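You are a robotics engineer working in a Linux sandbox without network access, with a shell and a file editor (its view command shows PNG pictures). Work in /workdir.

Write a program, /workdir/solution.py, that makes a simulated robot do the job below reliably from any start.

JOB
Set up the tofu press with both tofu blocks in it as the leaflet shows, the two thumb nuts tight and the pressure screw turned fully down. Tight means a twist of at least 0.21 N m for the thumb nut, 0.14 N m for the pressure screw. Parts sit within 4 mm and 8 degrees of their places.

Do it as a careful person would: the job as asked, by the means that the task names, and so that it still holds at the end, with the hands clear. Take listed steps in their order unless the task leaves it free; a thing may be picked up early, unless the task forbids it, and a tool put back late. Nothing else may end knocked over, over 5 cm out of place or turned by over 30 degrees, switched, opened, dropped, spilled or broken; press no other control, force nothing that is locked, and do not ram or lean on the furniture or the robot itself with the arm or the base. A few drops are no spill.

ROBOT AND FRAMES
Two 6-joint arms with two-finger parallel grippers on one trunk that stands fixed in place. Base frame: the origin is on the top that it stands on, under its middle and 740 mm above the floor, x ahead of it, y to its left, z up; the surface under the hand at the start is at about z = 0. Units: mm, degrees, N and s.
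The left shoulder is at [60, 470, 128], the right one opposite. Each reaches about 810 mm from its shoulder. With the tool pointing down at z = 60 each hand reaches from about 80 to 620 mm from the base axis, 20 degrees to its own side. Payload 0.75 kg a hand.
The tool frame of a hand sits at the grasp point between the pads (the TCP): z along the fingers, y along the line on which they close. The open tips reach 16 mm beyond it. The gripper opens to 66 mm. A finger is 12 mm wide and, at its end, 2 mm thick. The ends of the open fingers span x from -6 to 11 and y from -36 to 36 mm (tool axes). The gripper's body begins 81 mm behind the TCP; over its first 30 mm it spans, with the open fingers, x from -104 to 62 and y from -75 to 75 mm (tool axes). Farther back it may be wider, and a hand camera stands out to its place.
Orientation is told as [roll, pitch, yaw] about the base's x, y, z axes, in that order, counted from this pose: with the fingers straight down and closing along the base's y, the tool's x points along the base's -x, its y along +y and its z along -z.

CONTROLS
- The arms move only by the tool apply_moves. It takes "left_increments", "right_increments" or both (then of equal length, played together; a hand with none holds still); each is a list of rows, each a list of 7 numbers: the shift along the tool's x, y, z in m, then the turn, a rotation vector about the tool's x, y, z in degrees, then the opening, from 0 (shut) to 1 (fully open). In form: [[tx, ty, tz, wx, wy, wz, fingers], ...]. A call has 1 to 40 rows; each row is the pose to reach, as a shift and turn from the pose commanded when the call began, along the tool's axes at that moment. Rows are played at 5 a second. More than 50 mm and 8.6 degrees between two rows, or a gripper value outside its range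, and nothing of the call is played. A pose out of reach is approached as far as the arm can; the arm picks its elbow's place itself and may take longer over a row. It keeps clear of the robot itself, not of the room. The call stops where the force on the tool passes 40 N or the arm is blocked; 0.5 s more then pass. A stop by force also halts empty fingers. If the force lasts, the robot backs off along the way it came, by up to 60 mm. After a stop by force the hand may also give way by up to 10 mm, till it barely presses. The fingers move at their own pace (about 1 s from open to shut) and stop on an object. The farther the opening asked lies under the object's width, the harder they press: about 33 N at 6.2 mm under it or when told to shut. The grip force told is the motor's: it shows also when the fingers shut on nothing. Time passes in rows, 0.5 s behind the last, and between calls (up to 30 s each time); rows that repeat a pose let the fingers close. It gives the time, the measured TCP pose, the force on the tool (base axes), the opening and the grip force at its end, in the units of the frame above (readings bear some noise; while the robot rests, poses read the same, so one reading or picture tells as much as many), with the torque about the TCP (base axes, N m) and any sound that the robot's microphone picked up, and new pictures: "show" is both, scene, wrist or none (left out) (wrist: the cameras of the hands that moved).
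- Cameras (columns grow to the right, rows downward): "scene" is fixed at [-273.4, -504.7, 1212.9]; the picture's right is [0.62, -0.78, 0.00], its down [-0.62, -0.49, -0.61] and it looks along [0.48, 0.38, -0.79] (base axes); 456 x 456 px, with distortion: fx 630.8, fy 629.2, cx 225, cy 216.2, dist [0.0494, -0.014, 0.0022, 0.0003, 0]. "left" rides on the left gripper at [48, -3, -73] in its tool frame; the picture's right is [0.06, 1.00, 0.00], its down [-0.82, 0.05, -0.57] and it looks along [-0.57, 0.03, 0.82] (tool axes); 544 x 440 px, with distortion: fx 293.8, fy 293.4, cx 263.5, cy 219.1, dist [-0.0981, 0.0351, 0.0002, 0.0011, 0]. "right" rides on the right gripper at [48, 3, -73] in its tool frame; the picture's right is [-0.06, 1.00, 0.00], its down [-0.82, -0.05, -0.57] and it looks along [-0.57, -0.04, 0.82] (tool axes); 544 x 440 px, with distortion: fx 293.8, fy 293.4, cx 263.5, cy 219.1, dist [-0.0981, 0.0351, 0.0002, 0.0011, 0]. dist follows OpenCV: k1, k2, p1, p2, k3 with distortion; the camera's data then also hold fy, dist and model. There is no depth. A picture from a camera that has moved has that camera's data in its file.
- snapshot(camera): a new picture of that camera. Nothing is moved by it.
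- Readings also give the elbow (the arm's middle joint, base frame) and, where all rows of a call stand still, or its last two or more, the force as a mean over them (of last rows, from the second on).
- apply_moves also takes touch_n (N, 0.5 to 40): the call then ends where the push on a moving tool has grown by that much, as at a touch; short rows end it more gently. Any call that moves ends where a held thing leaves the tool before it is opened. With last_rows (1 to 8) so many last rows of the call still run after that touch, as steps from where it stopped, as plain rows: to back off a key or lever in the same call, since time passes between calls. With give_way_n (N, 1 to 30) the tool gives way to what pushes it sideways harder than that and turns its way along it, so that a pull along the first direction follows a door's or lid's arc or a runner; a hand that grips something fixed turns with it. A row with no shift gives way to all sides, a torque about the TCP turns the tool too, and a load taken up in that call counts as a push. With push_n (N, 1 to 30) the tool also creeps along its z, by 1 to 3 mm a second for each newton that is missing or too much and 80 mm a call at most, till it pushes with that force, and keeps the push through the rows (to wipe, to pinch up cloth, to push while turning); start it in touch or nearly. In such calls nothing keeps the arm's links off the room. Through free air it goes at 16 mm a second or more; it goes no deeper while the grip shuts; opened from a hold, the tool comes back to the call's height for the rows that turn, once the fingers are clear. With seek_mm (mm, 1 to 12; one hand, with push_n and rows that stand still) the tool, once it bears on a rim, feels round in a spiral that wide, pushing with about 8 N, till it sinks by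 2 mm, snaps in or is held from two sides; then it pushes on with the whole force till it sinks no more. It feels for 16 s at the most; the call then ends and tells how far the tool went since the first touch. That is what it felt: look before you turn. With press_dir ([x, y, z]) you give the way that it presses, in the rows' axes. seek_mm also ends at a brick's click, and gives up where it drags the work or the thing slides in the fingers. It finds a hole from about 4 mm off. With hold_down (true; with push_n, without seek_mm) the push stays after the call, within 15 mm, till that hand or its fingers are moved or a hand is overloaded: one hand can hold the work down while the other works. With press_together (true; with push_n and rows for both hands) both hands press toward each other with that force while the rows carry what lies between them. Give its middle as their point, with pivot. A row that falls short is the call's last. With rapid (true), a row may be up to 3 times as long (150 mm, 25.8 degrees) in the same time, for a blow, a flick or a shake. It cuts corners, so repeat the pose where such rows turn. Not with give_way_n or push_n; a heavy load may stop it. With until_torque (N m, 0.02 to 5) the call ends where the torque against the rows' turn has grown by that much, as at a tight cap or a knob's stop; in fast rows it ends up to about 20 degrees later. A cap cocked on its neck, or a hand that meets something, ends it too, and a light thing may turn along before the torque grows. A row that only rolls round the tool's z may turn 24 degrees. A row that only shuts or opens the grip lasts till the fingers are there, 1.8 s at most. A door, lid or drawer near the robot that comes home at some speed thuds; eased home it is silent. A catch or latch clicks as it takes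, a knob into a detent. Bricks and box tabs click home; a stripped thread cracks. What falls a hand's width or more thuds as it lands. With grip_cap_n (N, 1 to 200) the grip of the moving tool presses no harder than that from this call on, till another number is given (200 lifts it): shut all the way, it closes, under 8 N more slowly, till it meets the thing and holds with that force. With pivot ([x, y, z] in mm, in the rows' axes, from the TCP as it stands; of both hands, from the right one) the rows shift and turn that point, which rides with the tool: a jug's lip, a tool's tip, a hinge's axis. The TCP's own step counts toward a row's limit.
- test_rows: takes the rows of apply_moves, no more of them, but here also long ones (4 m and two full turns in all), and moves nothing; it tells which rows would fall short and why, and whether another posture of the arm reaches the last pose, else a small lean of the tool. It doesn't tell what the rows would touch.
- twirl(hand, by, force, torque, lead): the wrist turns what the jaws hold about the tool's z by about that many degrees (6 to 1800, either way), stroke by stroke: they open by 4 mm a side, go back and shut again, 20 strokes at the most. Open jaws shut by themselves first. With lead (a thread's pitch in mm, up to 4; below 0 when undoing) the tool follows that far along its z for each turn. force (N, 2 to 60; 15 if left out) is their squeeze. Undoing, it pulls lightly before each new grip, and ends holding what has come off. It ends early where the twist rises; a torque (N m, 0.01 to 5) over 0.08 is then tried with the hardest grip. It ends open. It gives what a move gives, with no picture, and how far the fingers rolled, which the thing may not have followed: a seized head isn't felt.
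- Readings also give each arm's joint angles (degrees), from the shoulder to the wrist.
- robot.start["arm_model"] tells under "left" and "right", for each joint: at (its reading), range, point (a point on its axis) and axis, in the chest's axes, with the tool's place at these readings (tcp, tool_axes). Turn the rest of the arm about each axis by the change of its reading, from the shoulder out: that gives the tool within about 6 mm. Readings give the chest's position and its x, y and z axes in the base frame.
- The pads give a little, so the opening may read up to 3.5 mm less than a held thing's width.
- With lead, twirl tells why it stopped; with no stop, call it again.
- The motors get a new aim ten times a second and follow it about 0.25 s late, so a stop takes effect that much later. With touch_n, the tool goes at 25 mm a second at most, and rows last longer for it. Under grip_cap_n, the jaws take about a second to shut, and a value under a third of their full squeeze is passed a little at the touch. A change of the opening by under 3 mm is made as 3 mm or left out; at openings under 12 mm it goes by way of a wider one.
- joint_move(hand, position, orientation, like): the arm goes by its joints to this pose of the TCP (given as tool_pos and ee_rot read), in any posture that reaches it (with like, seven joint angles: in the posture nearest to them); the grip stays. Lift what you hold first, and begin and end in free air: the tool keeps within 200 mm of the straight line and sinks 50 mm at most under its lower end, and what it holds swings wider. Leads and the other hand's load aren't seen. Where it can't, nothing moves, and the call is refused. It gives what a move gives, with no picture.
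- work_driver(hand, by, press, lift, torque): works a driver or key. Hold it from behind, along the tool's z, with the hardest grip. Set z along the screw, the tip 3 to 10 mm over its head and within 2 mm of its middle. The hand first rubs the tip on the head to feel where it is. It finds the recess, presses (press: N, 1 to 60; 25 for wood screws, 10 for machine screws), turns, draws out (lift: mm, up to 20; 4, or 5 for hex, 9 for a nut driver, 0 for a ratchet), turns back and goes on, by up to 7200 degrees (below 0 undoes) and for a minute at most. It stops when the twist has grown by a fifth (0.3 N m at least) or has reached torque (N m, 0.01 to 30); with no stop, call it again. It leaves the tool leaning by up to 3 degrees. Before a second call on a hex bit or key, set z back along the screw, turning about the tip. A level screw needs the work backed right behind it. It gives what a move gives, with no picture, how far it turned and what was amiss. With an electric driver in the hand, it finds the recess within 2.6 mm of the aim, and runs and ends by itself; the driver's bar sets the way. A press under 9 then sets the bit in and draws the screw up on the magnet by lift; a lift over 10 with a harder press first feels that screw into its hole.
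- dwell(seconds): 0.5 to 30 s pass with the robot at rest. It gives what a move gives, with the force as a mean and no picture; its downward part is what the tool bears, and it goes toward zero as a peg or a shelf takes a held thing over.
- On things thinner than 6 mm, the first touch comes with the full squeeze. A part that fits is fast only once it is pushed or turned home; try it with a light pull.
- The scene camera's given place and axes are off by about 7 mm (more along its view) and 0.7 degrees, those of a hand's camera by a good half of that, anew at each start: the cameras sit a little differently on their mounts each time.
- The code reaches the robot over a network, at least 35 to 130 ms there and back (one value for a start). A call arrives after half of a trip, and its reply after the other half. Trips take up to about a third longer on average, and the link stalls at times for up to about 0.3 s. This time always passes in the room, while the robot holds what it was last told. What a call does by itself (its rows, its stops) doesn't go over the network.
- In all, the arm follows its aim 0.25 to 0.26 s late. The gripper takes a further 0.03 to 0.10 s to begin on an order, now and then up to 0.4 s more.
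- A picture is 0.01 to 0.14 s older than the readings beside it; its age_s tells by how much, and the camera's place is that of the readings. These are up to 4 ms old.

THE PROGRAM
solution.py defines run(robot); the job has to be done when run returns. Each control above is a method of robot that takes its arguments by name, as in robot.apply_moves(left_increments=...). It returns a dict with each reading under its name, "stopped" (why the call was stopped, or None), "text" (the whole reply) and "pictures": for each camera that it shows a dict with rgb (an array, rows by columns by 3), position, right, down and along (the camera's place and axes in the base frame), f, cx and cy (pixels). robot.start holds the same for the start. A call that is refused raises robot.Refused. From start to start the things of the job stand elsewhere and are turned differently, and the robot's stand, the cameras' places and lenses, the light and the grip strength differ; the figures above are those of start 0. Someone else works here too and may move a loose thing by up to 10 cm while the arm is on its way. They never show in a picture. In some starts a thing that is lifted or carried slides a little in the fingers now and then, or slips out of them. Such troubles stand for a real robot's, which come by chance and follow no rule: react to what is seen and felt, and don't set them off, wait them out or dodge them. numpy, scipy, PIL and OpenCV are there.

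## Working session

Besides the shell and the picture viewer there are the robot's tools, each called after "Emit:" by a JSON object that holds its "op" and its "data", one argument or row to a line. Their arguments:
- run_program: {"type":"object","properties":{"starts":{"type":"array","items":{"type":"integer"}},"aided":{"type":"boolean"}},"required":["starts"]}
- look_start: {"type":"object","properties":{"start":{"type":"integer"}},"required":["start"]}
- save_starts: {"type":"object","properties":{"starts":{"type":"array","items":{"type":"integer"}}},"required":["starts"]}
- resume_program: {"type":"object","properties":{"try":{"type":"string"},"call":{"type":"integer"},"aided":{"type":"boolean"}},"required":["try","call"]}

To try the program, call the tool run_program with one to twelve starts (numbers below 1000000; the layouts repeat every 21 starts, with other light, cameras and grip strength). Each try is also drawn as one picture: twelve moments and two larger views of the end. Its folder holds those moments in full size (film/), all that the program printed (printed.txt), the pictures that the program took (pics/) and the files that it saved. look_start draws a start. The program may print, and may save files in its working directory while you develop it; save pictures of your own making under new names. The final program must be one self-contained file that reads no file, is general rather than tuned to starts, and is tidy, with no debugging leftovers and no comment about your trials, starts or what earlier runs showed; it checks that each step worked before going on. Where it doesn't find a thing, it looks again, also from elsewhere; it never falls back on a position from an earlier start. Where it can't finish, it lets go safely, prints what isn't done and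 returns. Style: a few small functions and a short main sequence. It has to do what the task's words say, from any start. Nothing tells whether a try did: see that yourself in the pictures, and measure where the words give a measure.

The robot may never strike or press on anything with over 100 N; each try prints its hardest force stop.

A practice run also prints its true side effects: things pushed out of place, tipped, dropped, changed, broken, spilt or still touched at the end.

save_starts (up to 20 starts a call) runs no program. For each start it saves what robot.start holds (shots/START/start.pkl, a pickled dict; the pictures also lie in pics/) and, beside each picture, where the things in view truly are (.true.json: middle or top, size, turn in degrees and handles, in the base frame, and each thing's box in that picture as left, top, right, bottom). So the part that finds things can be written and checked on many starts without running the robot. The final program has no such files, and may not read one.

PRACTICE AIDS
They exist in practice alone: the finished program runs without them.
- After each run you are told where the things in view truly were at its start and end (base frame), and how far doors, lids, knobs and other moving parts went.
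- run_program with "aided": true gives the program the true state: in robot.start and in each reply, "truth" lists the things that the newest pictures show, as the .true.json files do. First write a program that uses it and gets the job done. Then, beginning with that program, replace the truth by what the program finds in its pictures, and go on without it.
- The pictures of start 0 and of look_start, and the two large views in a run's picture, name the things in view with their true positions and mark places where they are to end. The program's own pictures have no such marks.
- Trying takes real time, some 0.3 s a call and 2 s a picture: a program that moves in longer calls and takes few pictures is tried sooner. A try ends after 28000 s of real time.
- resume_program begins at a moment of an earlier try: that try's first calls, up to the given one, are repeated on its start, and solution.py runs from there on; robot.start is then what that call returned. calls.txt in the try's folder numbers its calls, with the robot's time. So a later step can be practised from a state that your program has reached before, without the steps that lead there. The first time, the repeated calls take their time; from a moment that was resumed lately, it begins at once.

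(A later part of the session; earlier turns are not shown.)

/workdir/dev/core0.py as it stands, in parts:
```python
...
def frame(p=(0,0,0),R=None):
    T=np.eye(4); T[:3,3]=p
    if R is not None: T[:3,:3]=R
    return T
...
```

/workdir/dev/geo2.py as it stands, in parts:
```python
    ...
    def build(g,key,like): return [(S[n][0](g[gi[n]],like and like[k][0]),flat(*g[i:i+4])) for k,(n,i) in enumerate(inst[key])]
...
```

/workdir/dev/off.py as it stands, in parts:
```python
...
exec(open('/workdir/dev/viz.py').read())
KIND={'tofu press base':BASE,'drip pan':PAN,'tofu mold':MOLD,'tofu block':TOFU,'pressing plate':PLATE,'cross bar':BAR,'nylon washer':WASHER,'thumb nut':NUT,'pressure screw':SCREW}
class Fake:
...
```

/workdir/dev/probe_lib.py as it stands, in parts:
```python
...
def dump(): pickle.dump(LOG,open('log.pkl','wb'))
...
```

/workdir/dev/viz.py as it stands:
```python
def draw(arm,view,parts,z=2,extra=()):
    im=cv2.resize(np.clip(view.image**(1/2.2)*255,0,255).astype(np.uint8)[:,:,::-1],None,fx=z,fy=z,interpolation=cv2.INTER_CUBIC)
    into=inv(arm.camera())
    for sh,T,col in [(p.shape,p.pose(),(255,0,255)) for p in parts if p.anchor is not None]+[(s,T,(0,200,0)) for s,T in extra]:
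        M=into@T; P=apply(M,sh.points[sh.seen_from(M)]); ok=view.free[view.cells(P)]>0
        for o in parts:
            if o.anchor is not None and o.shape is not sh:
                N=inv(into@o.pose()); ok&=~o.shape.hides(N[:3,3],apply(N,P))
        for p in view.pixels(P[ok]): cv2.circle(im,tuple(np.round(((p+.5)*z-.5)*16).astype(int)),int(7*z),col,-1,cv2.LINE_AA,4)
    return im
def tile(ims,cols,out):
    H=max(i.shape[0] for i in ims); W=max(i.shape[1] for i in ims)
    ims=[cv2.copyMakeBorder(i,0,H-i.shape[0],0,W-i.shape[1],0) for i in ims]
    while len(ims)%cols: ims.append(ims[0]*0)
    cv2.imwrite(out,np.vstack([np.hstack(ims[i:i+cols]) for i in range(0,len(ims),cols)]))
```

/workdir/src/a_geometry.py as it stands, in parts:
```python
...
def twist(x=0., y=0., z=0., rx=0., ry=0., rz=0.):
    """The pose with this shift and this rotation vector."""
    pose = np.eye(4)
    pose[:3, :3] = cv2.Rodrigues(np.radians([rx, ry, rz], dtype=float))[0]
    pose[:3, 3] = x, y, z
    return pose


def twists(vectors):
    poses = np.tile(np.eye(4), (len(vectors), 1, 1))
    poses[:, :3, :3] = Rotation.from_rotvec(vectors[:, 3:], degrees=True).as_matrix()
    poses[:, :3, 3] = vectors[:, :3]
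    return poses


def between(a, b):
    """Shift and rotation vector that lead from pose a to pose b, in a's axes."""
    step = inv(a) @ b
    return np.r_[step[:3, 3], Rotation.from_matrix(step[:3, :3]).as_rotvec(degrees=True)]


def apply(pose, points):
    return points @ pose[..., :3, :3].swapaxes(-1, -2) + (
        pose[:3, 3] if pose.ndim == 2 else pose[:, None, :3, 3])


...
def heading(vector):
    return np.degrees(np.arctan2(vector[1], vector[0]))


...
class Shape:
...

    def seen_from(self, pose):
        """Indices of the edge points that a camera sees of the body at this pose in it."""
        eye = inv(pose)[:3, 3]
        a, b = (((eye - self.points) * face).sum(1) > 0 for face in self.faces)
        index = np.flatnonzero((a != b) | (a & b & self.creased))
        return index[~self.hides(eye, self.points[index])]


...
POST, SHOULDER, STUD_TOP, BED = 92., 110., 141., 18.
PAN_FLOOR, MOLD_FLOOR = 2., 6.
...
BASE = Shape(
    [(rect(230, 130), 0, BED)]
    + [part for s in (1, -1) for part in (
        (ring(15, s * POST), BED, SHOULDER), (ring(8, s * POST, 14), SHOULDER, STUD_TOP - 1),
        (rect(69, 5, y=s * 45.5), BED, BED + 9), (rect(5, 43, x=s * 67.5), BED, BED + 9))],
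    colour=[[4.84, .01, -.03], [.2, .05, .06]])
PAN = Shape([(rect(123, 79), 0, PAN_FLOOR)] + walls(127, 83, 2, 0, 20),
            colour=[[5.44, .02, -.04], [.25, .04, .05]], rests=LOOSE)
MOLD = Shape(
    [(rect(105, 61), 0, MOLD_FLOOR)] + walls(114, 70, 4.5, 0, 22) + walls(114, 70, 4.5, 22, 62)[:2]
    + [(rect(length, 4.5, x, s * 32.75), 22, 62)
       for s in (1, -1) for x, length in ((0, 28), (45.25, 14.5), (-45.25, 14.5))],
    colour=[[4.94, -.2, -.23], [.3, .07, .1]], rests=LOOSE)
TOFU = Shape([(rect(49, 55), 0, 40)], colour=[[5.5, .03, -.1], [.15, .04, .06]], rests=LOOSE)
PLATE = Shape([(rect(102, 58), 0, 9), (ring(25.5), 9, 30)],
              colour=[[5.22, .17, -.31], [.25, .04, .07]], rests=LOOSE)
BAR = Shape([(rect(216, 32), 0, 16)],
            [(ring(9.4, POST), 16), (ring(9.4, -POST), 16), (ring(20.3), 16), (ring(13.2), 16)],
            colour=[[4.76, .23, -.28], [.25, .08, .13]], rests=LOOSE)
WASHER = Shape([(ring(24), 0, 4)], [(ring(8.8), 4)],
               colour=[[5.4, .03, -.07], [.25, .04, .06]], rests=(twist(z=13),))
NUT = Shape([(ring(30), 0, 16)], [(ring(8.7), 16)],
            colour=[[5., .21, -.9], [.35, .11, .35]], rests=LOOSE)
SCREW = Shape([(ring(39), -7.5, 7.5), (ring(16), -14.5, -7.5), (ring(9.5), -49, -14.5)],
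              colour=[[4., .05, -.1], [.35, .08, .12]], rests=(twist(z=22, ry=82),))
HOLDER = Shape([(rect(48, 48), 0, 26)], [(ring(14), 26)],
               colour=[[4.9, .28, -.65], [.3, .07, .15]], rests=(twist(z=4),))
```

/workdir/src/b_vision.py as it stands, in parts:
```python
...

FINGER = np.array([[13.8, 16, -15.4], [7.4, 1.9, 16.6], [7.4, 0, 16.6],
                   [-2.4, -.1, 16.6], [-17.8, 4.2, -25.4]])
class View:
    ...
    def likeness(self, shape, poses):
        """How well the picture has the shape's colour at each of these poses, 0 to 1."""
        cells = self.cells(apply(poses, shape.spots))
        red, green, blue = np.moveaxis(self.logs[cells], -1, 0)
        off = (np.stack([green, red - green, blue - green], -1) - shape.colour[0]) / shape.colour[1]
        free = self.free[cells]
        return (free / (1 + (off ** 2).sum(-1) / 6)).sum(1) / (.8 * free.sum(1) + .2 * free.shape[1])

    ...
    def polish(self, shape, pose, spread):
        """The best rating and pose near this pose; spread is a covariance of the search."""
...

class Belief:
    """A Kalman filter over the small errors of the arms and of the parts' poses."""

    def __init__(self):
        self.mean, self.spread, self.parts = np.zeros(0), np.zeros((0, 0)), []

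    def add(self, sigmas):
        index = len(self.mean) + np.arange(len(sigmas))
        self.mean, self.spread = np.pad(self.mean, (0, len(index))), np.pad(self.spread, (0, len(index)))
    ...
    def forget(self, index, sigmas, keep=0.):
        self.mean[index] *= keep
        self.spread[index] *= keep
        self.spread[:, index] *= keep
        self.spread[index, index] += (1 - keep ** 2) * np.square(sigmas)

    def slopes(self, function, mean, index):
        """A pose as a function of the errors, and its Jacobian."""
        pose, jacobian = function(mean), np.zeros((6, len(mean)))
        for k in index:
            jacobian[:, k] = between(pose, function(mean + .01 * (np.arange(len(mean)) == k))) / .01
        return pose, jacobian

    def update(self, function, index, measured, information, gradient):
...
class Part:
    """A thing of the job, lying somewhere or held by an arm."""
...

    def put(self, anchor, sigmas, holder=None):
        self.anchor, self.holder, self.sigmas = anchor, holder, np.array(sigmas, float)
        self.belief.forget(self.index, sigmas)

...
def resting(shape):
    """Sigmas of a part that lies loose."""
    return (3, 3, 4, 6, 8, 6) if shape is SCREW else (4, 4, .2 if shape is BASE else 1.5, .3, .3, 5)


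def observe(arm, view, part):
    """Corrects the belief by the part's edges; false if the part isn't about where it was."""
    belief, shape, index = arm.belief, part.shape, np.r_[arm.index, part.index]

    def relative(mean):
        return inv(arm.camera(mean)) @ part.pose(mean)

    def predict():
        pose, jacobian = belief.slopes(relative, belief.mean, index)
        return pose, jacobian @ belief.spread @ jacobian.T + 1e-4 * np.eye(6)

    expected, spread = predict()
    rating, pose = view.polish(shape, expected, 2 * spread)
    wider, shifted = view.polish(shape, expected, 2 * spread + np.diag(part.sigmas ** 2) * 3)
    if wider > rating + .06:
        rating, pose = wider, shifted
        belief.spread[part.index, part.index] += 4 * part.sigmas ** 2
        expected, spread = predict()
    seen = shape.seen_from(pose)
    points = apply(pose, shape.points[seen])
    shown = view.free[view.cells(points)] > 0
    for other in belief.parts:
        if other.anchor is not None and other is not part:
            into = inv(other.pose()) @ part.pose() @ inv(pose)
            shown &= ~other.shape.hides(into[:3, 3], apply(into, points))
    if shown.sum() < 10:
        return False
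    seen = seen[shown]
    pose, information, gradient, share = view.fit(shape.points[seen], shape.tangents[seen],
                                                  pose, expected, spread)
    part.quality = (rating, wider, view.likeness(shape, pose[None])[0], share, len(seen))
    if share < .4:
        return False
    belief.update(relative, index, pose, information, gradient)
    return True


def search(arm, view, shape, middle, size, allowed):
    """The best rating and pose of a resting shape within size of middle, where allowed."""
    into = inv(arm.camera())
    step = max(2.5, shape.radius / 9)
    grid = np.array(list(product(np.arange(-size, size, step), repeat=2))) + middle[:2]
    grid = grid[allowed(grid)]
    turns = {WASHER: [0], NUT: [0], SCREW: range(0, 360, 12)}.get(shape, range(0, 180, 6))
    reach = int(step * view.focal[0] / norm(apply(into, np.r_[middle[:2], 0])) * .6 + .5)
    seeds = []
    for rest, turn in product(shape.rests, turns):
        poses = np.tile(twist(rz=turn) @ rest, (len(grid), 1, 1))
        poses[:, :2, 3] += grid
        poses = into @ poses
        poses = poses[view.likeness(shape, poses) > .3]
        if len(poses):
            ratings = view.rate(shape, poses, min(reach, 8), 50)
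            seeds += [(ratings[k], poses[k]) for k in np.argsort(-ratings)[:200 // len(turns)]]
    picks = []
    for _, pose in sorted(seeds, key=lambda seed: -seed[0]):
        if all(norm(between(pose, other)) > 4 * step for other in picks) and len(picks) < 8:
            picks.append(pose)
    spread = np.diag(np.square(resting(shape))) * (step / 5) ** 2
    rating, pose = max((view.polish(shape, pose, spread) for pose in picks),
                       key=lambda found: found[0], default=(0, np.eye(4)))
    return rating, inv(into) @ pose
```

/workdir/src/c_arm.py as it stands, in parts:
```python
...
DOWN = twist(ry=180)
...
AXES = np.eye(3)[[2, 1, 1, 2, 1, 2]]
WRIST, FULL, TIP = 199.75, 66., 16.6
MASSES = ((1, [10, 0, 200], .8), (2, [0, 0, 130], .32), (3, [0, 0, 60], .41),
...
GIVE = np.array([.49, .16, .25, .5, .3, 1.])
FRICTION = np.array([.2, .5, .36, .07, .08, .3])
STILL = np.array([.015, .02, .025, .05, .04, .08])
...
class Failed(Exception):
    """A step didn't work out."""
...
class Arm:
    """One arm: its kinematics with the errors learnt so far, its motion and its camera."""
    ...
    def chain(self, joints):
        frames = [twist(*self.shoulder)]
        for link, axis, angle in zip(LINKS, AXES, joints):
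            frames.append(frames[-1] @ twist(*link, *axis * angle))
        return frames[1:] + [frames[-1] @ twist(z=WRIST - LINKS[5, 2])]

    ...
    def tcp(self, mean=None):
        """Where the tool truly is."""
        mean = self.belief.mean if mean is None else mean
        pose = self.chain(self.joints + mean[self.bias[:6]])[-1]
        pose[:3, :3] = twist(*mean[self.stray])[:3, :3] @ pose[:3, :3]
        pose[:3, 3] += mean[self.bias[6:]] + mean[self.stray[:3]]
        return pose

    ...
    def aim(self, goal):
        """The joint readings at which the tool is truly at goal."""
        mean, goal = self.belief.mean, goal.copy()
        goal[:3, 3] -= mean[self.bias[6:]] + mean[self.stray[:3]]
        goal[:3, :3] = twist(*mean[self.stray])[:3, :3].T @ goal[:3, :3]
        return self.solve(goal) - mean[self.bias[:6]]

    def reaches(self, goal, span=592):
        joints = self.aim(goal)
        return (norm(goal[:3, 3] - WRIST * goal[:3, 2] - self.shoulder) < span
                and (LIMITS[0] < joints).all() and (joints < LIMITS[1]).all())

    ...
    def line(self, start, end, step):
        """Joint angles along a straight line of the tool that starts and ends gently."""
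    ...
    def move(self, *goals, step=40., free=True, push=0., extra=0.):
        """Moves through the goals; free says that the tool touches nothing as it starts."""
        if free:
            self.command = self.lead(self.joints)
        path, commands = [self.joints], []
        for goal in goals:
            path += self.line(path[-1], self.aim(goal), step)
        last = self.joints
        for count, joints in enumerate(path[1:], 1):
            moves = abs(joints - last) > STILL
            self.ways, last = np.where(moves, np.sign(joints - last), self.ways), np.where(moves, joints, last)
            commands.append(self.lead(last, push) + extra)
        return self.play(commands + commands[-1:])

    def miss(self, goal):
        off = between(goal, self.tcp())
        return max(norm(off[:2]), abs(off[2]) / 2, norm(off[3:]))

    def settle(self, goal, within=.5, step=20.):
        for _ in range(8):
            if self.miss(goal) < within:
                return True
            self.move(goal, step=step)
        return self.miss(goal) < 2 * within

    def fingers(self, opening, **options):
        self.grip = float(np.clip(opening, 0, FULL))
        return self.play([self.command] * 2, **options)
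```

View /workdir/dev/m1.png

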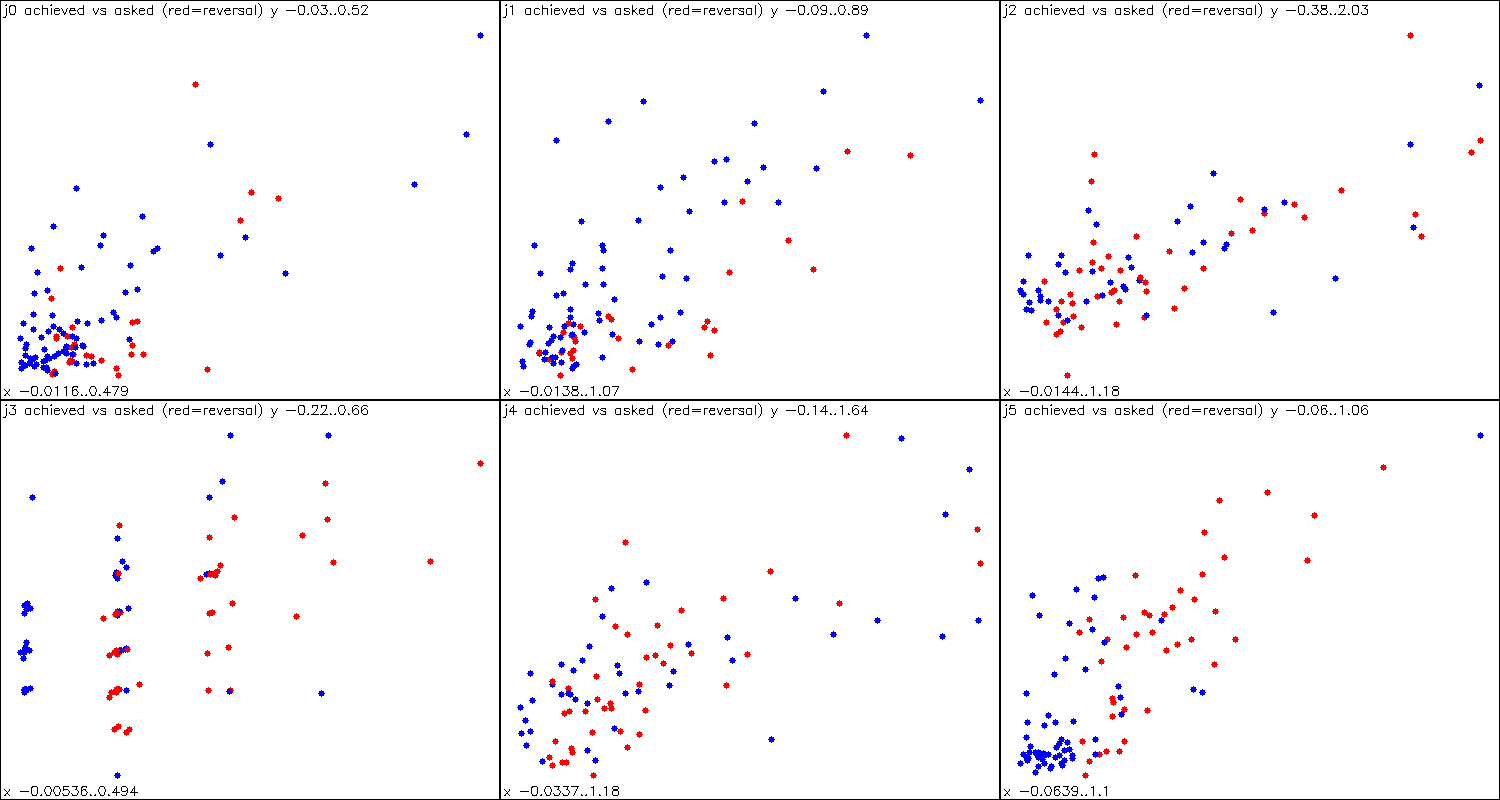

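```bash
cd /workdir; python3 - <<'E'
s=open('src/c_arm.py').read()
a=s.index("    def miss(self"); b=s.index("    def fingers(")
s=s[:a]+'''    def settle(self, goal, within=.4, depth=1.5):
        """Homes in on goal; the last millimetres go by the wrist, whose joints stick least."""
        for _ in range(10):
            x, y, z, *lean, roll = between(self.tcp(), goal)
            if abs(z) > depth or np.hypot(x, y) > 2.5 or norm(lean) > .8:
                self.move(goal, step=20)
            elif np.hypot(x, y) > within or abs(roll) > max(within, .3):
                swing = twist(0, 0, -WRIST, *np.degrees([-y, x]) / WRIST, roll) @ twist(z=WRIST)
                self.move(self.tcp() @ swing)
            else:
                return

'''+s[b:]
s=s.replace("for count, joints in enumerate(path[1:], 1):","for joints in path[1:]:")
s=s.replace("[.2, .5, .36, .07, .08, .3]","[.22, .58, .34, .06, .06, .27]")
open('src/c_arm.py','w').write(s)

s=open('src/b_vision.py').read()
a=s.index("    def put(self"); b=s.index("def observe(")
s=s[:a]+'''    def put(self, anchor, sigmas=None, holder=None):
        """Takes anchor as the pose, in the holder's tool frame or else in the base frame."""
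        self.anchor, self.holder = anchor, holder
        self.pivot = twist(z=TIP - 4) if holder else twist(*anchor[:3, 3])
        self.slack = np.array(HELD if holder else LYING.get(self.shape, LYING[None]), float)
        self.belief.forget(self.index, self.slack if sigmas is None else sigmas)

    def local(self, mean=None):
        errors = (self.belief.mean if mean is None else mean)[self.index]
        return self.pivot @ twist(*errors) @ inv(self.pivot) @ self.anchor

    def pose(self, mean=None):
        return self.holder.tcp(mean) @ self.local(mean) if self.holder else self.local(mean)


'''+s[b:]
s=s.replace('''class Belief:''','''HELD = (2.5, .5, 2.5, 2, 4, 2)
LYING = {None: (4, 4, 1.5, .3, .3, 5), BASE: (4, 4, .2, .1, .1, 4), SCREW: (3, 3, 2.5, 7, 7, 7)}


class Belief:''')
a=s.index("    def predict():"); b=s.index("    seen = shape.seen_from(pose)\n")
s=s[:a]+'''    expected, jacobian = belief.slopes(relative, belief.mean, index)
    spread = jacobian @ belief.spread @ jacobian.T + 1e-4 * np.eye(6)
    slack = 4 * jacobian[:, part.index] * part.slack ** 2 @ jacobian[:, part.index].T
    rating, pose = view.polish(shape, expected, 2 * spread)
    wider, shifted = view.polish(shape, expected, 2 * spread + slack)
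    moved = wider > rating + .06
    if moved:
        rating, pose, spread = wider, shifted, spread + slack
'''+s[b:]
s=s.replace('''    if share < .4:
        return False
''','''    if share < .5 or rating < .5:
        return False
    belief.spread[part.index, part.index] += 4 * moved * part.slack ** 2
''')
s=s.replace("part.quality = (rating, wider,","part.quality = (moved, rating, wider,")
s=s.replace("    spread = np.diag(np.square(resting(shape))) * (step / 5) ** 2\n","    spread = np.diag(np.square(LYING.get(shape, LYING[None]))) * (step / 5) ** 2\n")
s=s.replace('''    grid = grid[allowed(grid)]
''','''    near = into @ twists(np.c_[grid, np.zeros((len(grid), 4))]) @ shape.rests[0]
    grid = grid[allowed(grid) & (view.likeness(shape, near) > .22)]
''')
s=s.replace("FINGER = np.array(","TIP = 16.6\nFINGER = np.array(")
open('src/b_vision.py','w').write(s)
s=open('src/c_arm.py').read().replace("WRIST, FULL, TIP = 199.75, 66., 16.6","WRIST, FULL = 199.75, 66.")
open('src/c_arm.py','w').write(s)
s=open('src/a_geometry.py').read().replace("    def seen_from(",'''    def distance(self, points):
        return min((points @ solid[:, :3].T - solid[:, 3]).max(1).min() for solid in self.solids)

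    def seen_from(''')
s=s.replace("[[4., .05, -.1], [.35, .08, .12]]","[[4.03, .09, -.16], [.35, .09, .11]]").replace("[[4.9, .28, -.65], [.3, .07, .15]]","[[4.9, .26, -.58], [.3, .07, .13]]")
open('src/a_geometry.py','w').write(s)
E
cat > src/d_skills.py <<'E'

# ---------------------------------------------------------------- getting about and looking

def hand_points(opening):
    """Points on the fingers and on the hand's body, in the tool frame."""
    sections = np.array([[-2.4, 7.4, 2.5, TIP], [-14, 14, 16, -15], [-22, 18, 28, -50]])
    cuts = np.concatenate([np.linspace(a, b, 6) for a, b in zip(sections, sections[1:])])
    fingers = [[x, side * (opening / 2 + y), z] for *xs, thick, z in cuts
               for x in (*xs, np.mean(xs)) for y in (0, thick) for side in (1, -1)]
    body = [*product(np.linspace(-104, 62, 12), (-22, 0, 22), (-81, -115)),
            *product((-30, 0, 30), np.linspace(-75, 75, 11), (-81, -115)),
            *product((-40, 40), (-40, 40), (-150, -200, -250))]
    return np.array(fingers + body)


def clearance(arm, tool, opening, skip=()):
    """Room between the hand at this pose, with what it holds, and all that is known."""
    points = apply(tool, hand_points(opening))
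    room = [np.hypot(points[:, 0], points[:, 1]).min() - 20, points[-150:, 2].min() - 15]
    if arm.held:
        points = np.r_[points, apply(tool @ arm.held.local(), arm.held.shape.points)]
    for part in arm.belief.parts:
        if part.anchor is not None and part.holder is None and part not in skip:
            room.append(part.shape.distance(apply(inv(part.pose()), points)))
    return min(room)


def raised(pose, height):
    return twist(z=max(height - pose[2, 3], 0)) @ pose


def travel(arm, goal, lowest=110.):
    """Goes to goal, passing over whatever stands in between."""
    start, step = arm.tcp(), 25. if arm.held else 45.
    if norm((goal - start)[:2, 3]) < 30 and norm(between(start, goal)[3:]) < 20:
        return arm.move(goal, step=step)
    for height in np.arange(lowest, 280, 20):
        up, over = raised(start, height), raised(goal, height)
        path = arm.line(arm.aim(up), arm.aim(over), 45)
        if all(clearance(arm, arm.chain(joints)[-1], arm.opening) > 16 for joints in path[1:-1]):
            break
    arm.move(up, over, goal, step=step)


def viewpoint(arm, spot, height, roll=0.):
    """A pose from which the camera sees the spot, leaning no more than the reach demands."""
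    way = heading(np.subtract(spot, arm.shoulder[:2]))
    for lean in range(0, 61, 6):
        pose = (twist(*spot, rz=way) @ twist(ry=-lean) @ twist(z=height, rz=roll)
                @ DOWN @ twist(x=.17 * height))
        if arm.reaches(pose, 560):
            break
    return pose


def see(arm, *parts):
    """Takes a picture; tells for each part if it is about where it was thought to be."""
    view = arm.look()
    return [part.anchor is not None and observe(arm, view, part) for part in parts]


def spot(arm, view, part, middle, least):
    """Searches a picture for a part whose place isn't known."""
    def allowed(grid):
        free = norm(grid, axis=1) > 70
        for other in arm.belief.parts:
            if other.anchor is not None and other.holder is None:
                free &= norm(grid - other.pose()[:2, 3], axis=1) > 20
        return free

    rating, pose = search(arm, view, part.shape, np.array(middle), 260, allowed)
    if rating > least:
        part.put(pose)
        if not observe(arm, view, part):
            part.anchor = None


def survey(arm, parts, places):
    """Looks from one place after another until all parts are found."""
    for least, roll, height in ((.72, 0, 260), (.68, 60, 200), (.62, -60, 230)):
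        for middle in places:
            if all(part.anchor is not None for part in parts):
                return
            travel(arm, viewpoint(arm, middle, height, roll), 200)
            view = arm.look()
            for part in sorted(parts, key=lambda part: part.anchor is None):
                if part.anchor is None:
                    spot(arm, view, part, middle, least)
                else:
                    observe(arm, view, part)


def locate(arm, parts, places):
    survey(arm, parts, places)
    if parts[0].anchor is None:
        raise Failed(f'the {parts[0].name} is nowhere to be seen')


def park(arm):
    travel(arm, twist(260, .9 * arm.shoulder[1], 260) @ DOWN, 200)


# ---------------------------------------------------------------- taking and placing

def from_above(depth, x=0., sides=(0,), turns=(0, 180)):
    """Grasps with the fingertips at this height of the part."""
    return [twist(rz=turn) @ twist(x, side, depth + TIP) @ DOWN for turn in turns for side in sides]


ROUND = range(0, 360, 15)
# For each shape: the grasps, the width between the pads, the opening around it, the squeeze.
GRASPS = {
    PAN: (from_above(10.5, -25, (40.5, -40.5)), 2, 18, 200),
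    MOLD: (from_above(48, 0, (32.75, -32.75)), 4.5, 20, 200),
    TOFU: (from_above(29), 55, 66, 4.5),
    PLATE: (from_above(16, 2, turns=(90, 270)), 25.5, 40, 200),
    BAR: (from_above(7), 32, 45, 200),
    WASHER: (from_above(-1.5, 2, turns=(-12, 0, 12, 168, 180, 192)), 24, 36, 200),
    NUT: (from_above(7.5, 1, turns=ROUND), 30, 42, 200),
    SCREW: (from_above(-5.5, 1, turns=ROUND), 39, 52, 200)}


def best_of(arm, options, tool_of, opening, skip, penalty=lambda option: 0):
    """The option whose tool pose has room around it and needs little rolling of the wrist."""
    def merit(option):
        tool = tool_of(option)
        joints, outreach = arm.aim(tool), apply(tool, hand_points(opening))[:, 0].max()
        return (min(clearance(arm, tool, opening, skip), 8) - abs(joints[5]) / 90
                - abs(joints[3]) / 90 - max(outreach - 520, 0) / 30 - penalty(option))

    options = [option for option in options if arm.reaches(tool_of(option), 600)]
    if not options:
        raise Failed(f'the {arm.side} arm has no way to reach there')
    return max(options, key=merit)


def take(arm, part, grasps=None):
    usual, width, opening, squeeze = GRASPS[part.shape]
    grasp = best_of(arm, grasps or usual, lambda grasp: part.pose() @ grasp, opening, [part])
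    others = [other for other in arm.belief.parts if other is not part and other.anchor is not None
              and norm((other.pose() - part.pose())[:2, 3]) < 110]
    arm.grip = FULL
    for back in (60, 24):
        travel(arm, part.pose() @ grasp @ twist(z=-back))
        if not see(arm, part, *others)[0]:
            part.anchor = None
            raise Failed(f'the {part.name} is no longer there')
    goal = part.pose() @ grasp
    arm.grip = opening
    arm.settle(goal @ twist(z=-18), 1, 3)
    arm.settle(goal, .8)
    if norm(between(arm.tcp(), goal)[:3]) > 4:
        raise Failed(f'the fingers could not get round the {part.name}')
    arm.fingers(0, grip_cap_n=squeeze)
    arm.fingers(0)
    if not -6 < arm.opening - width < 3:
        raise Failed(f'the fingers shut to {arm.opening:.0f} mm on the {part.name}')
    x, _, z, _, pitch, _ = between(arm.tcp(), goal)
    part.put(twist(x, 0, z, ry=pitch) @ inv(grasp), (.5, .3, .4, 1.5, 2, 1), arm)
    arm.held = part
    arm.move(twist(z=40) @ arm.tcp(), step=15)
    check_held(arm)


def check_held(arm, *others):
    if not see(arm, *others, arm.held)[-1]:
        raise Failed(f'the {arm.held.name} is not seen in the fingers')


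def release(arm):
    part, arm.held = arm.held, None
    part.put(part.pose())
    arm.fingers(GRASPS[part.shape][2])
    arm.fingers(arm.grip)


def insert(arm, targets, seats, entry, final):
    """Lowers the held part to final above its seat; at entry above it, it meets the rim."""
    part = arm.held

    def goal(height, chosen=None):
        return twist(z=height) @ targets[-1].pose() @ (seat if chosen is None else chosen) @ inv(part.local())

    def height():
        return (arm.tcp() - goal(0))[2, 3]

    seat = best_of(arm, seats, lambda seat: goal(entry + 10, seat), arm.opening, [])
    for above in (30, 8):
        travel(arm, goal(entry + above))
        check_held(arm, *targets)
    for attempt in range(4):
        arm.settle(goal(entry + 3.5), .3)
        start = arm.tcp()
        arm.move(twist(z=-9) @ start, step=3)
        print('entered', round(height() - entry, 1), (arm.tcp() - goal(0))[:2, 3])
        if height() < entry - 2:
            break
        arm.move(goal(entry + 8), free=False)
        check_held(arm, *targets)
    else:
        raise Failed(f'the {part.name} does not go in')
    arm.move(twist(z=final - height()) @ arm.tcp(), step=6, free=False)
    print('lowered', round(height() - final, 1), (arm.tcp() - goal(0))[:2, 3])
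    return seat


def confirm(arm, part, targets, seat):
    """Backs off and looks whether the part sits on its seat."""
    arm.move(twist(z=45) @ arm.tcp(), step=20, free=False)
    part.put(targets[-1].pose() @ seat, (2, 2, 1.5, 1, 1, 2))
    arm.fingers(FULL)
    seen = see(arm, *targets, part)[-1]
    off = between(targets[-1].pose() @ seat, part.pose())
    print(part.name, 'off', off)
    if not seen:
        part.anchor = None
    if not seen or norm(off[:3]) > 3.5 or norm(off[3:5]) > 3:
        raise Failed(f'the {part.name} does not sit right')

E
cat > src/e_job.py <<'E'

# ---------------------------------------------------------------- the job

MIDDLE = ((300, 30), (230, -20), (380, 60))
TRAYS = {'left': ((350, 320), (430, 300), (260, 320), (350, 200), (350, 430)),
         'right': ((350, -270), (450, -250), (230, -230), (400, -370), (420, -140), (150, -200))}
POST_GOALS = np.array([[148., -10], [332., -12]])


class Bench:
    def __init__(self, robot):
        belief = Belief()
        self.left, self.right = Arm(robot, 'left', belief), Arm(robot, 'right', belief)
        self.base, self.pan, self.mold, self.plate, self.bar, self.screw, self.holder = (
            Part(belief, *kind) for kind in (
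                ('base', BASE), ('drip pan', PAN), ('mold', MOLD), ('pressing plate', PLATE),
                ('cross bar', BAR), ('pressure screw', SCREW), ('screw holder', HOLDER)))
        self.tofus, self.washers, self.nuts = (
            [Part(belief, *kind), Part(belief, *kind)] for kind in (
                ('tofu block', TOFU), ('washer', WASHER), ('thumb nut', NUT)))
        self.stock = {self.left: [self.pan, self.mold, *self.tofus],
                      self.right: [self.plate, self.bar, *self.washers, *self.nuts, self.screw, self.holder]}


def study_base(arm, base, rolls):
    """Looks at the base from several sides, which also teaches the arm's errors."""
    arm.grip = FULL
    locate(arm, [base], MIDDLE)
    for roll in rolls:
        travel(arm, viewpoint(arm, base.pose()[:2, 3], 215, roll), 200)
        if not see(arm, base)[0]:
            base.anchor = None
            locate(arm, [base], MIDDLE)


def posts_of(base):
    posts = apply(base.pose(), np.array([[-POST, 0, 0], [POST, 0, 0]]))[:, :2]
    return min(posts, posts[::-1], key=lambda pair: norm(pair - POST_GOALS, axis=1).sum())


def drag_post(arm, base, which):
    post = posts_of(base)[which]
    way = heading((post + POST_GOALS[which]) / 2 - arm.shoulder[:2])
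    lean = twist(z=84, rz=way) @ twist(ry=-22) @ DOWN @ twist(-2, 0, -8)
    travel(arm, twist(*post, 95) @ lean, 200)
    if not see(arm, base)[0]:
        return
    post, before = posts_of(base)[which], base.pose()
    arm.grip = 40
    arm.settle(twist(*post, 75) @ lean, 1.5, 5)
    arm.settle(twist(*post) @ lean, 1.5, 4)
    arm.fingers(0, grip_cap_n=200)
    arm.fingers(0)
    if arm.opening > 9:
        goal, extra = twist(*POST_GOALS[which]) @ lean, np.zeros(6)
        for _ in range(6):
            arm.move(goal, step=12, free=False, extra=extra)
            print('drag', (arm.tcp() - goal)[:3, 3], arm.last['left_ft_force'])
            if norm((arm.tcp() - goal)[:2, 3]) < 3:
                break
            extra += .9 * (arm.aim(goal) - arm.joints)
        arm.move(arm.tcp(), free=False)
    arm.fingers(40)
    arm.fingers(FULL)
    moved = (arm.tcp() @ inv(lean))[:2, 3]
    arm.move(twist(z=100) @ arm.tcp())
    base.anchor = None
    travel(arm, viewpoint(arm, (before[:2, 3] + (moved - post) / 2), 240), 200)
    locate(arm, [base], [before[:2, 3] + (moved - post) / 2, *MIDDLE])


def draw_base_near(bench):
    arm, base = bench.left, bench.base
    park(bench.right)
    study_base(arm, base, (70, -50))
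    which = 0
    for _ in range(10):
        misses = norm(posts_of(base) - POST_GOALS, axis=1)
        print('posts', posts_of(base).ravel())
        if misses.max() < 9:
            return
        which = which if misses[which] > 6 else 1 - which
        drag_post(arm, base, which)
        which = 1 - which
    raise Failed('the base could not be drawn within reach')


def turned(seat, turns=(0, 180)):
    return [seat @ twist(rz=turn) for turn in turns]


def fetch(bench, arm, part):
    if part.anchor is None:
        locate(arm, [part] + bench.stock[arm], TRAYS[arm.side])
    take(arm, part)


def stack(bench, arm, part, targets, seats, entry, final):
    fetch(bench, arm, part)
    seat = insert(arm, targets, seats, entry, final)
    release(arm)
    confirm(arm, part, targets, seat)


def change_hands(bench):
    park(bench.left)
    study_base(bench.right, bench.base, (0, 80, -60))


def steps(b):
    left, right = b.left, b.right
    return [
        ('base', lambda: draw_base_near(b)),
        ('drip pan', lambda: stack(b, left, b.pan, [b.base], turned(twist(z=BED)), 9, 0)),
        ('mold', lambda: stack(b, left, b.mold, [b.base], turned(twist(z=BED + PAN_FLOOR)), 18, 0)),
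        ('first tofu block', lambda: stack(b, left, b.tofus[0], [b.base, b.mold], turned(twist(26, 0, MOLD_FLOOR)), 56, 3)),
        ('second tofu block', lambda: stack(b, left, b.tofus[1], [b.base, b.mold], turned(twist(-26, 0, MOLD_FLOOR)), 56, 3)),
        ('hands', lambda: change_hands(b)),
        ('pressing plate', lambda: stack(b, right, b.plate, [b.base, b.mold], turned(twist(z=MOLD_FLOOR + 40)), 16, 0)),
        ('cross bar', lambda: stack(b, right, b.bar, [b.base], turned(twist(z=SHOULDER)), 31, 0)),
        ('first washer', lambda: stack(b, right, b.washers[0], [b.bar, b.base], turned(twist(POST, 0, SHOULDER + 16), ROUND), 15, 4)),
        ('second washer', lambda: stack(b, right, b.washers[1], [b.bar, b.base], turned(twist(-POST, 0, SHOULDER + 16), ROUND), 15, 4)),
    ]


def run(robot):
    bench = Bench(robot)
    for name, step in steps(bench):
        step()
E
cat > dev/hooks.py <<'E'

# ================= development hooks
import pickle, traceback, time, os
np.set_printoptions(precision=1,suppress=True,linewidth=200)
exec(open('/workdir/dev/viz.py').read())
class Proxy:
    def __init__(s,r): s.r=r; s.n=0; s.start=r.start; s.truth=[]; s.out=open('trace.txt','w')
    def __getattr__(s,k):
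        f=getattr(s.r,k)
        def g(**kw):
            s.n+=1; rep=f(**kw); s.truth=rep.get('truth') or s.truth
            if k!='snapshot':
                h=kw.get('hand') or ('left' if 'left_increments' in kw else 'right')
                extra=[l for l in rep['text'].split('\n') if not l.startswith(('t:','left_','right_','chest','left joints','right joints'))]
                T(k[:5],h[0],np.array(rep[h+'_tool_pos']),'F',np.array(rep[h+'_ft_force']),'M',rep[h+'_moment'][2],'op',rep[h+'_opening'],rep[h+'_grasp_force'],{a:b for a,b in kw.items() if 'incr' not in a and a!='hand'} or '',*extra)
            return rep
        return g
PX=None
def T(*a): _print(PX.n,*a,file=PX.out,flush=True)
_print=print
def print(*a):
    T('>>',*a)
    if LOUD: _print(PX.n,*a)
_read=Arm.read
def read(s,rep): s.last={k:v for k,v in rep.items() if k.startswith(s.side)}; _read(s,rep)
Arm.read=read
_observe=observe; SEEN=[]
def observe(arm,view,part):
    part.quality=(); b4=part.local(); ok=_observe(arm,view,part)
    T('   obs',part.name,ok,*['%.2f'%q for q in part.quality],'shift',between(b4,part.local()),'at',part.pose()[:3,3]); return ok
_search=search
def search(arm,view,shape,*a):
    r=_search(arm,view,shape,*a); T('   search',[k for k,v in globals().items() if v is shape][0],round(r[0],2),r[1][:3,3]); return r
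_look=Arm.look; LAST=[]
def flush():
    while LAST:
        arm,view,n=LAST.pop(); cv2.imwrite('v%04d.jpg'%n,draw(arm,view,arm.belief.parts,1.5),[1,85])
def look(s):
    flush(); v=_look(s); LAST.append((s,v,PX.n)); return v
Arm.look=look
_play=Arm.play
def play(s,*a,**k): flush(); return _play(s,*a,**k)
Arm.play=play
NAMES='BASE PAN MOLD TOFU PLATE BAR WASHER NUT SCREW HOLDER'.split()
def save(b,k):
    st={'n':PX.n,'k':k,'mean':b.left.belief.mean,'spread':b.left.belief.spread,
        'arms':[{a:v for a,v in vars(x).items() if a not in('robot','belief','held')} for x in(b.left,b.right)],
        'parts':[{a:(v.side if a=='holder' and v else v) for a,v in vars(p).items() if a not in('belief','shape')} for p in b.left.belief.parts]}
    pickle.dump(st,open('ck%d.pkl'%k,'wb'))
def load(path):
    st=pickle.load(open(path,'rb')); PX.start=pickle.load(open('/workdir/shots/0/start.pkl','rb')); b=Bench(PX); B=b.left.belief
    B.mean,B.spread=st['mean'],st['spread']
    for x,d in zip((b.left,b.right),st['arms']): vars(x).update(d)
    for p,d in zip(B.parts,st['parts']):
        vars(p).update(d)
        if p.holder: p.holder=getattr(b,p.holder); p.holder.held=p
    PX.n=st['n']; return b,st['k']
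def run(robot):
    global PX; PX=Proxy(robot)
    b,k0=load(RESUME) if RESUME else (Bench(PX),0)
    try:
        for k,(name,step) in list(enumerate(steps(b)))[k0:STOP]:
            save(b,k); print('== step',k,name); step()
        save(b,k+1); print('== end')
        if 'after' in globals(): after(b)
    except Exception: _print(PX.n,traceback.format_exc()[-700:])
    flush()
E
cat > dev/build.sh <<'E'
#!/bin/bash
# usage: build.sh [stop] [resume.pkl] [extra.py]
cd /workdir; cat src/[a-e]_*.py > solution.py
echo "STOP=${1:-99}; RESUME='${2:+/workdir/$2}'; LOUD=${LOUD:-1}" >> solution.py
cat dev/hooks.py $3 >> solution.py
[ -n "$2" ] && python3 -c "import pickle;print('resume at call',pickle.load(open('$2','rb'))['n'])"
python3 -m py_compile solution.py
E
chmod +x dev/build.sh; dev/build.sh
```

```text
(no output)
```

Emit:
{"op": "run_program", "data": {
  "starts": [0],
  "aided": true
}}

```text
start 0: the program ran to its end; ended at 190 s after 127 calls; force stops 0; side effects: tp tofu1 is still touched; picture: runs/009_start0/film.png
truly, at the start (base frame, mm): tofu press base middle [290.0, 47.0, 71.0], turned -14.0 degrees; drip pan middle [257.0, 359.0, 14.0], turned 81.0 degrees; tofu mold middle [366.0, 327.0, 35.0], turned -90.0 degrees; tofu block middle [461.0, 372.0, 24.0], turned -90.0 degrees; tofu block middle [471.0, 295.0, 24.0], turned -139.0 degrees; pressing plate middle [263.0, -250.0, 19.0], turned -90.0 degrees; cross bar middle [333.0, -250.0, 12.0], turned -90.0 degrees; nylon washer middle [431.0, -180.0, 15.0], turned -90.0 degrees; nylon washer middle [431.0, -240.0, 15.0], turned -90.0 degrees; thumb nut middle [497.0, -170.0, 12.0], turned 57.0 degrees; thumb nut middle [385.0, -218.0, 12.0], turned 11.0 degrees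; pressure screw middle [513.0, -337.0, 24.0], turned 29.0 degrees; blue prep tray middle [358.0, 317.0, 6.0], turned -90.0 degrees; beige prep tray middle [366.0, -250.0, 15.0], turned -90.0 degrees; tofu press leaflet middle [641.0, -15.0, 133.0], turned -91.0 degrees; napkin middle [322.0, 564.0, 17.0], its own corners [[263.0, 627.0, 1.0], [244.0, 487.0, 1.0], [401.0, 498.0, 1.0], [384.0, 644.0, 1.0]], 25% lying open
truly, at the end (base frame, mm): tofu press base middle [240.0, -10.0, 71.0], turned -1.0 degrees; drip pan middle [240.0, -11.0, 32.0], turned 179.0 degrees; tofu mold middle [241.0, -12.0, 57.0], turned 0.0 degrees; tofu block middle [461.0, 372.0, 24.0], turned -90.0 degrees; tofu block middle [470.0, 296.0, 24.0], turned -139.0 degrees; pressing plate middle [263.0, -250.0, 19.0], turned -90.0 degrees; cross bar middle [333.0, -250.0, 12.0], turned -90.0 degrees; nylon washer middle [431.0, -180.0, 15.0], turned -90.0 degrees; nylon washer middle [431.0, -240.0, 15.0], turned -90.0 degrees; thumb nut middle [497.0, -170.0, 12.0], turned 57.0 degrees; thumb nut middle [385.0, -218.0, 12.0], turned 11.0 degrees; pressure screw middle [513.0, -337.0, 24.0], turned 29.0 degrees; blue prep tray middle [358.0, 317.0, 6.0], turned -90.0 degrees; napkin middle [322.0, 564.0, 17.0], its own corners [[263.0, 627.0, 1.0], [244.0, 487.0, 1.0], [401.0, 498.0, 1.0], [384.0, 644.0, 1.0]], 25% lying open; beige prep tray middle [366.0, -250.0, 15.0], turned -90.0 degrees; tofu press leaflet middle [641.0, -15.0, 133.0], turned -91.0 degrees
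0 == step 0 base
7 posts [198.8  65.  377.5  21. ]
14 drag [26.6 11.2 -1.8] [5.4, 15.5, 1.2]
15 drag [12.8  1.1 -1.8] [9.6, 10.5, 0.2]
16 drag [-7.1 -1.9 -1.6] [7.8, -1.9, -9.3]
17 drag [-12.8  -2.7  -1.5] [6.3, -8.1, -3.5]
18 drag [-12.8  -2.4  -1.4] [3.5, -8.6, -7.9]
19 drag [-12.7  -2.1  -1.2] [-0.3, -5.8, -10.8]
26 posts [135.1 -11.1 317.6  11.9]
33 drag [-5.5  3.4 -2.2] [-10.9, 16.6, 3.6]
34 drag [-3.6  0.1 -2.1] [-10.8, 15.6, 3.5]
35 drag [-2.2 -2.5 -1.7] [-3.6, 2.3, -7.8]
36 drag [-2.1 -2.6 -2. ] [-1.6, -4.4, -0.6]
37 drag [-1.8 -2.1 -2. ] [-1.8, -4.9, -6.6]
44 posts [146.3 -12.  330.3 -13.9]
44 == step 1 drip pan
75 entered -5.6 [0.1 1.1]
76 lowered 2.9 [0.1 1.1]
81 drip pan off [-0.5  0.7 -0.5 -0.2 -1.2  0.3]
81 == step 2 mold
112 entered -4.2 [0.5 0.1]
113 lowered 3.9 [ 0.6 -1. ]
118 mold off [-0.4  1.6  2.3  0.5 -0.3  0.3]
118 == step 3 first tofu block
127 step()
                                        ~~~~^^
  File "solution.py", line 938, in <lambda>
    ('first tofu block', lambda: stack(b, left, b.tofus[0], [b.base, b.mold], turned(twist(26, 0, MOLD_FLOOR)), 56, 3)),
                                 ~~~~~^^^^^^^^^^^^^^^^^^^^^^^^^^^^^^^^^^^^^^^^^^^^^^^^^^^^^^^^^^^^^^^^^^^^^^^^^^^^^^^^
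  File "solution.py", line 921, in stack
    fetch(bench, arm, part)
    ~~~~~^^^^^^^^^^^^^^^^^^
  File "solution.py", line 917, in fetch
    take(arm, part)
    ~~~~^^^^^^^^^^^
  File "solution.py", line 760, in take
    raise Failed(f'the fingers shut to {arm.opening:.0f} mm on the {part.name}')
<run_path>.Failed: the fingers shut to 46 mm on the tofu block
```

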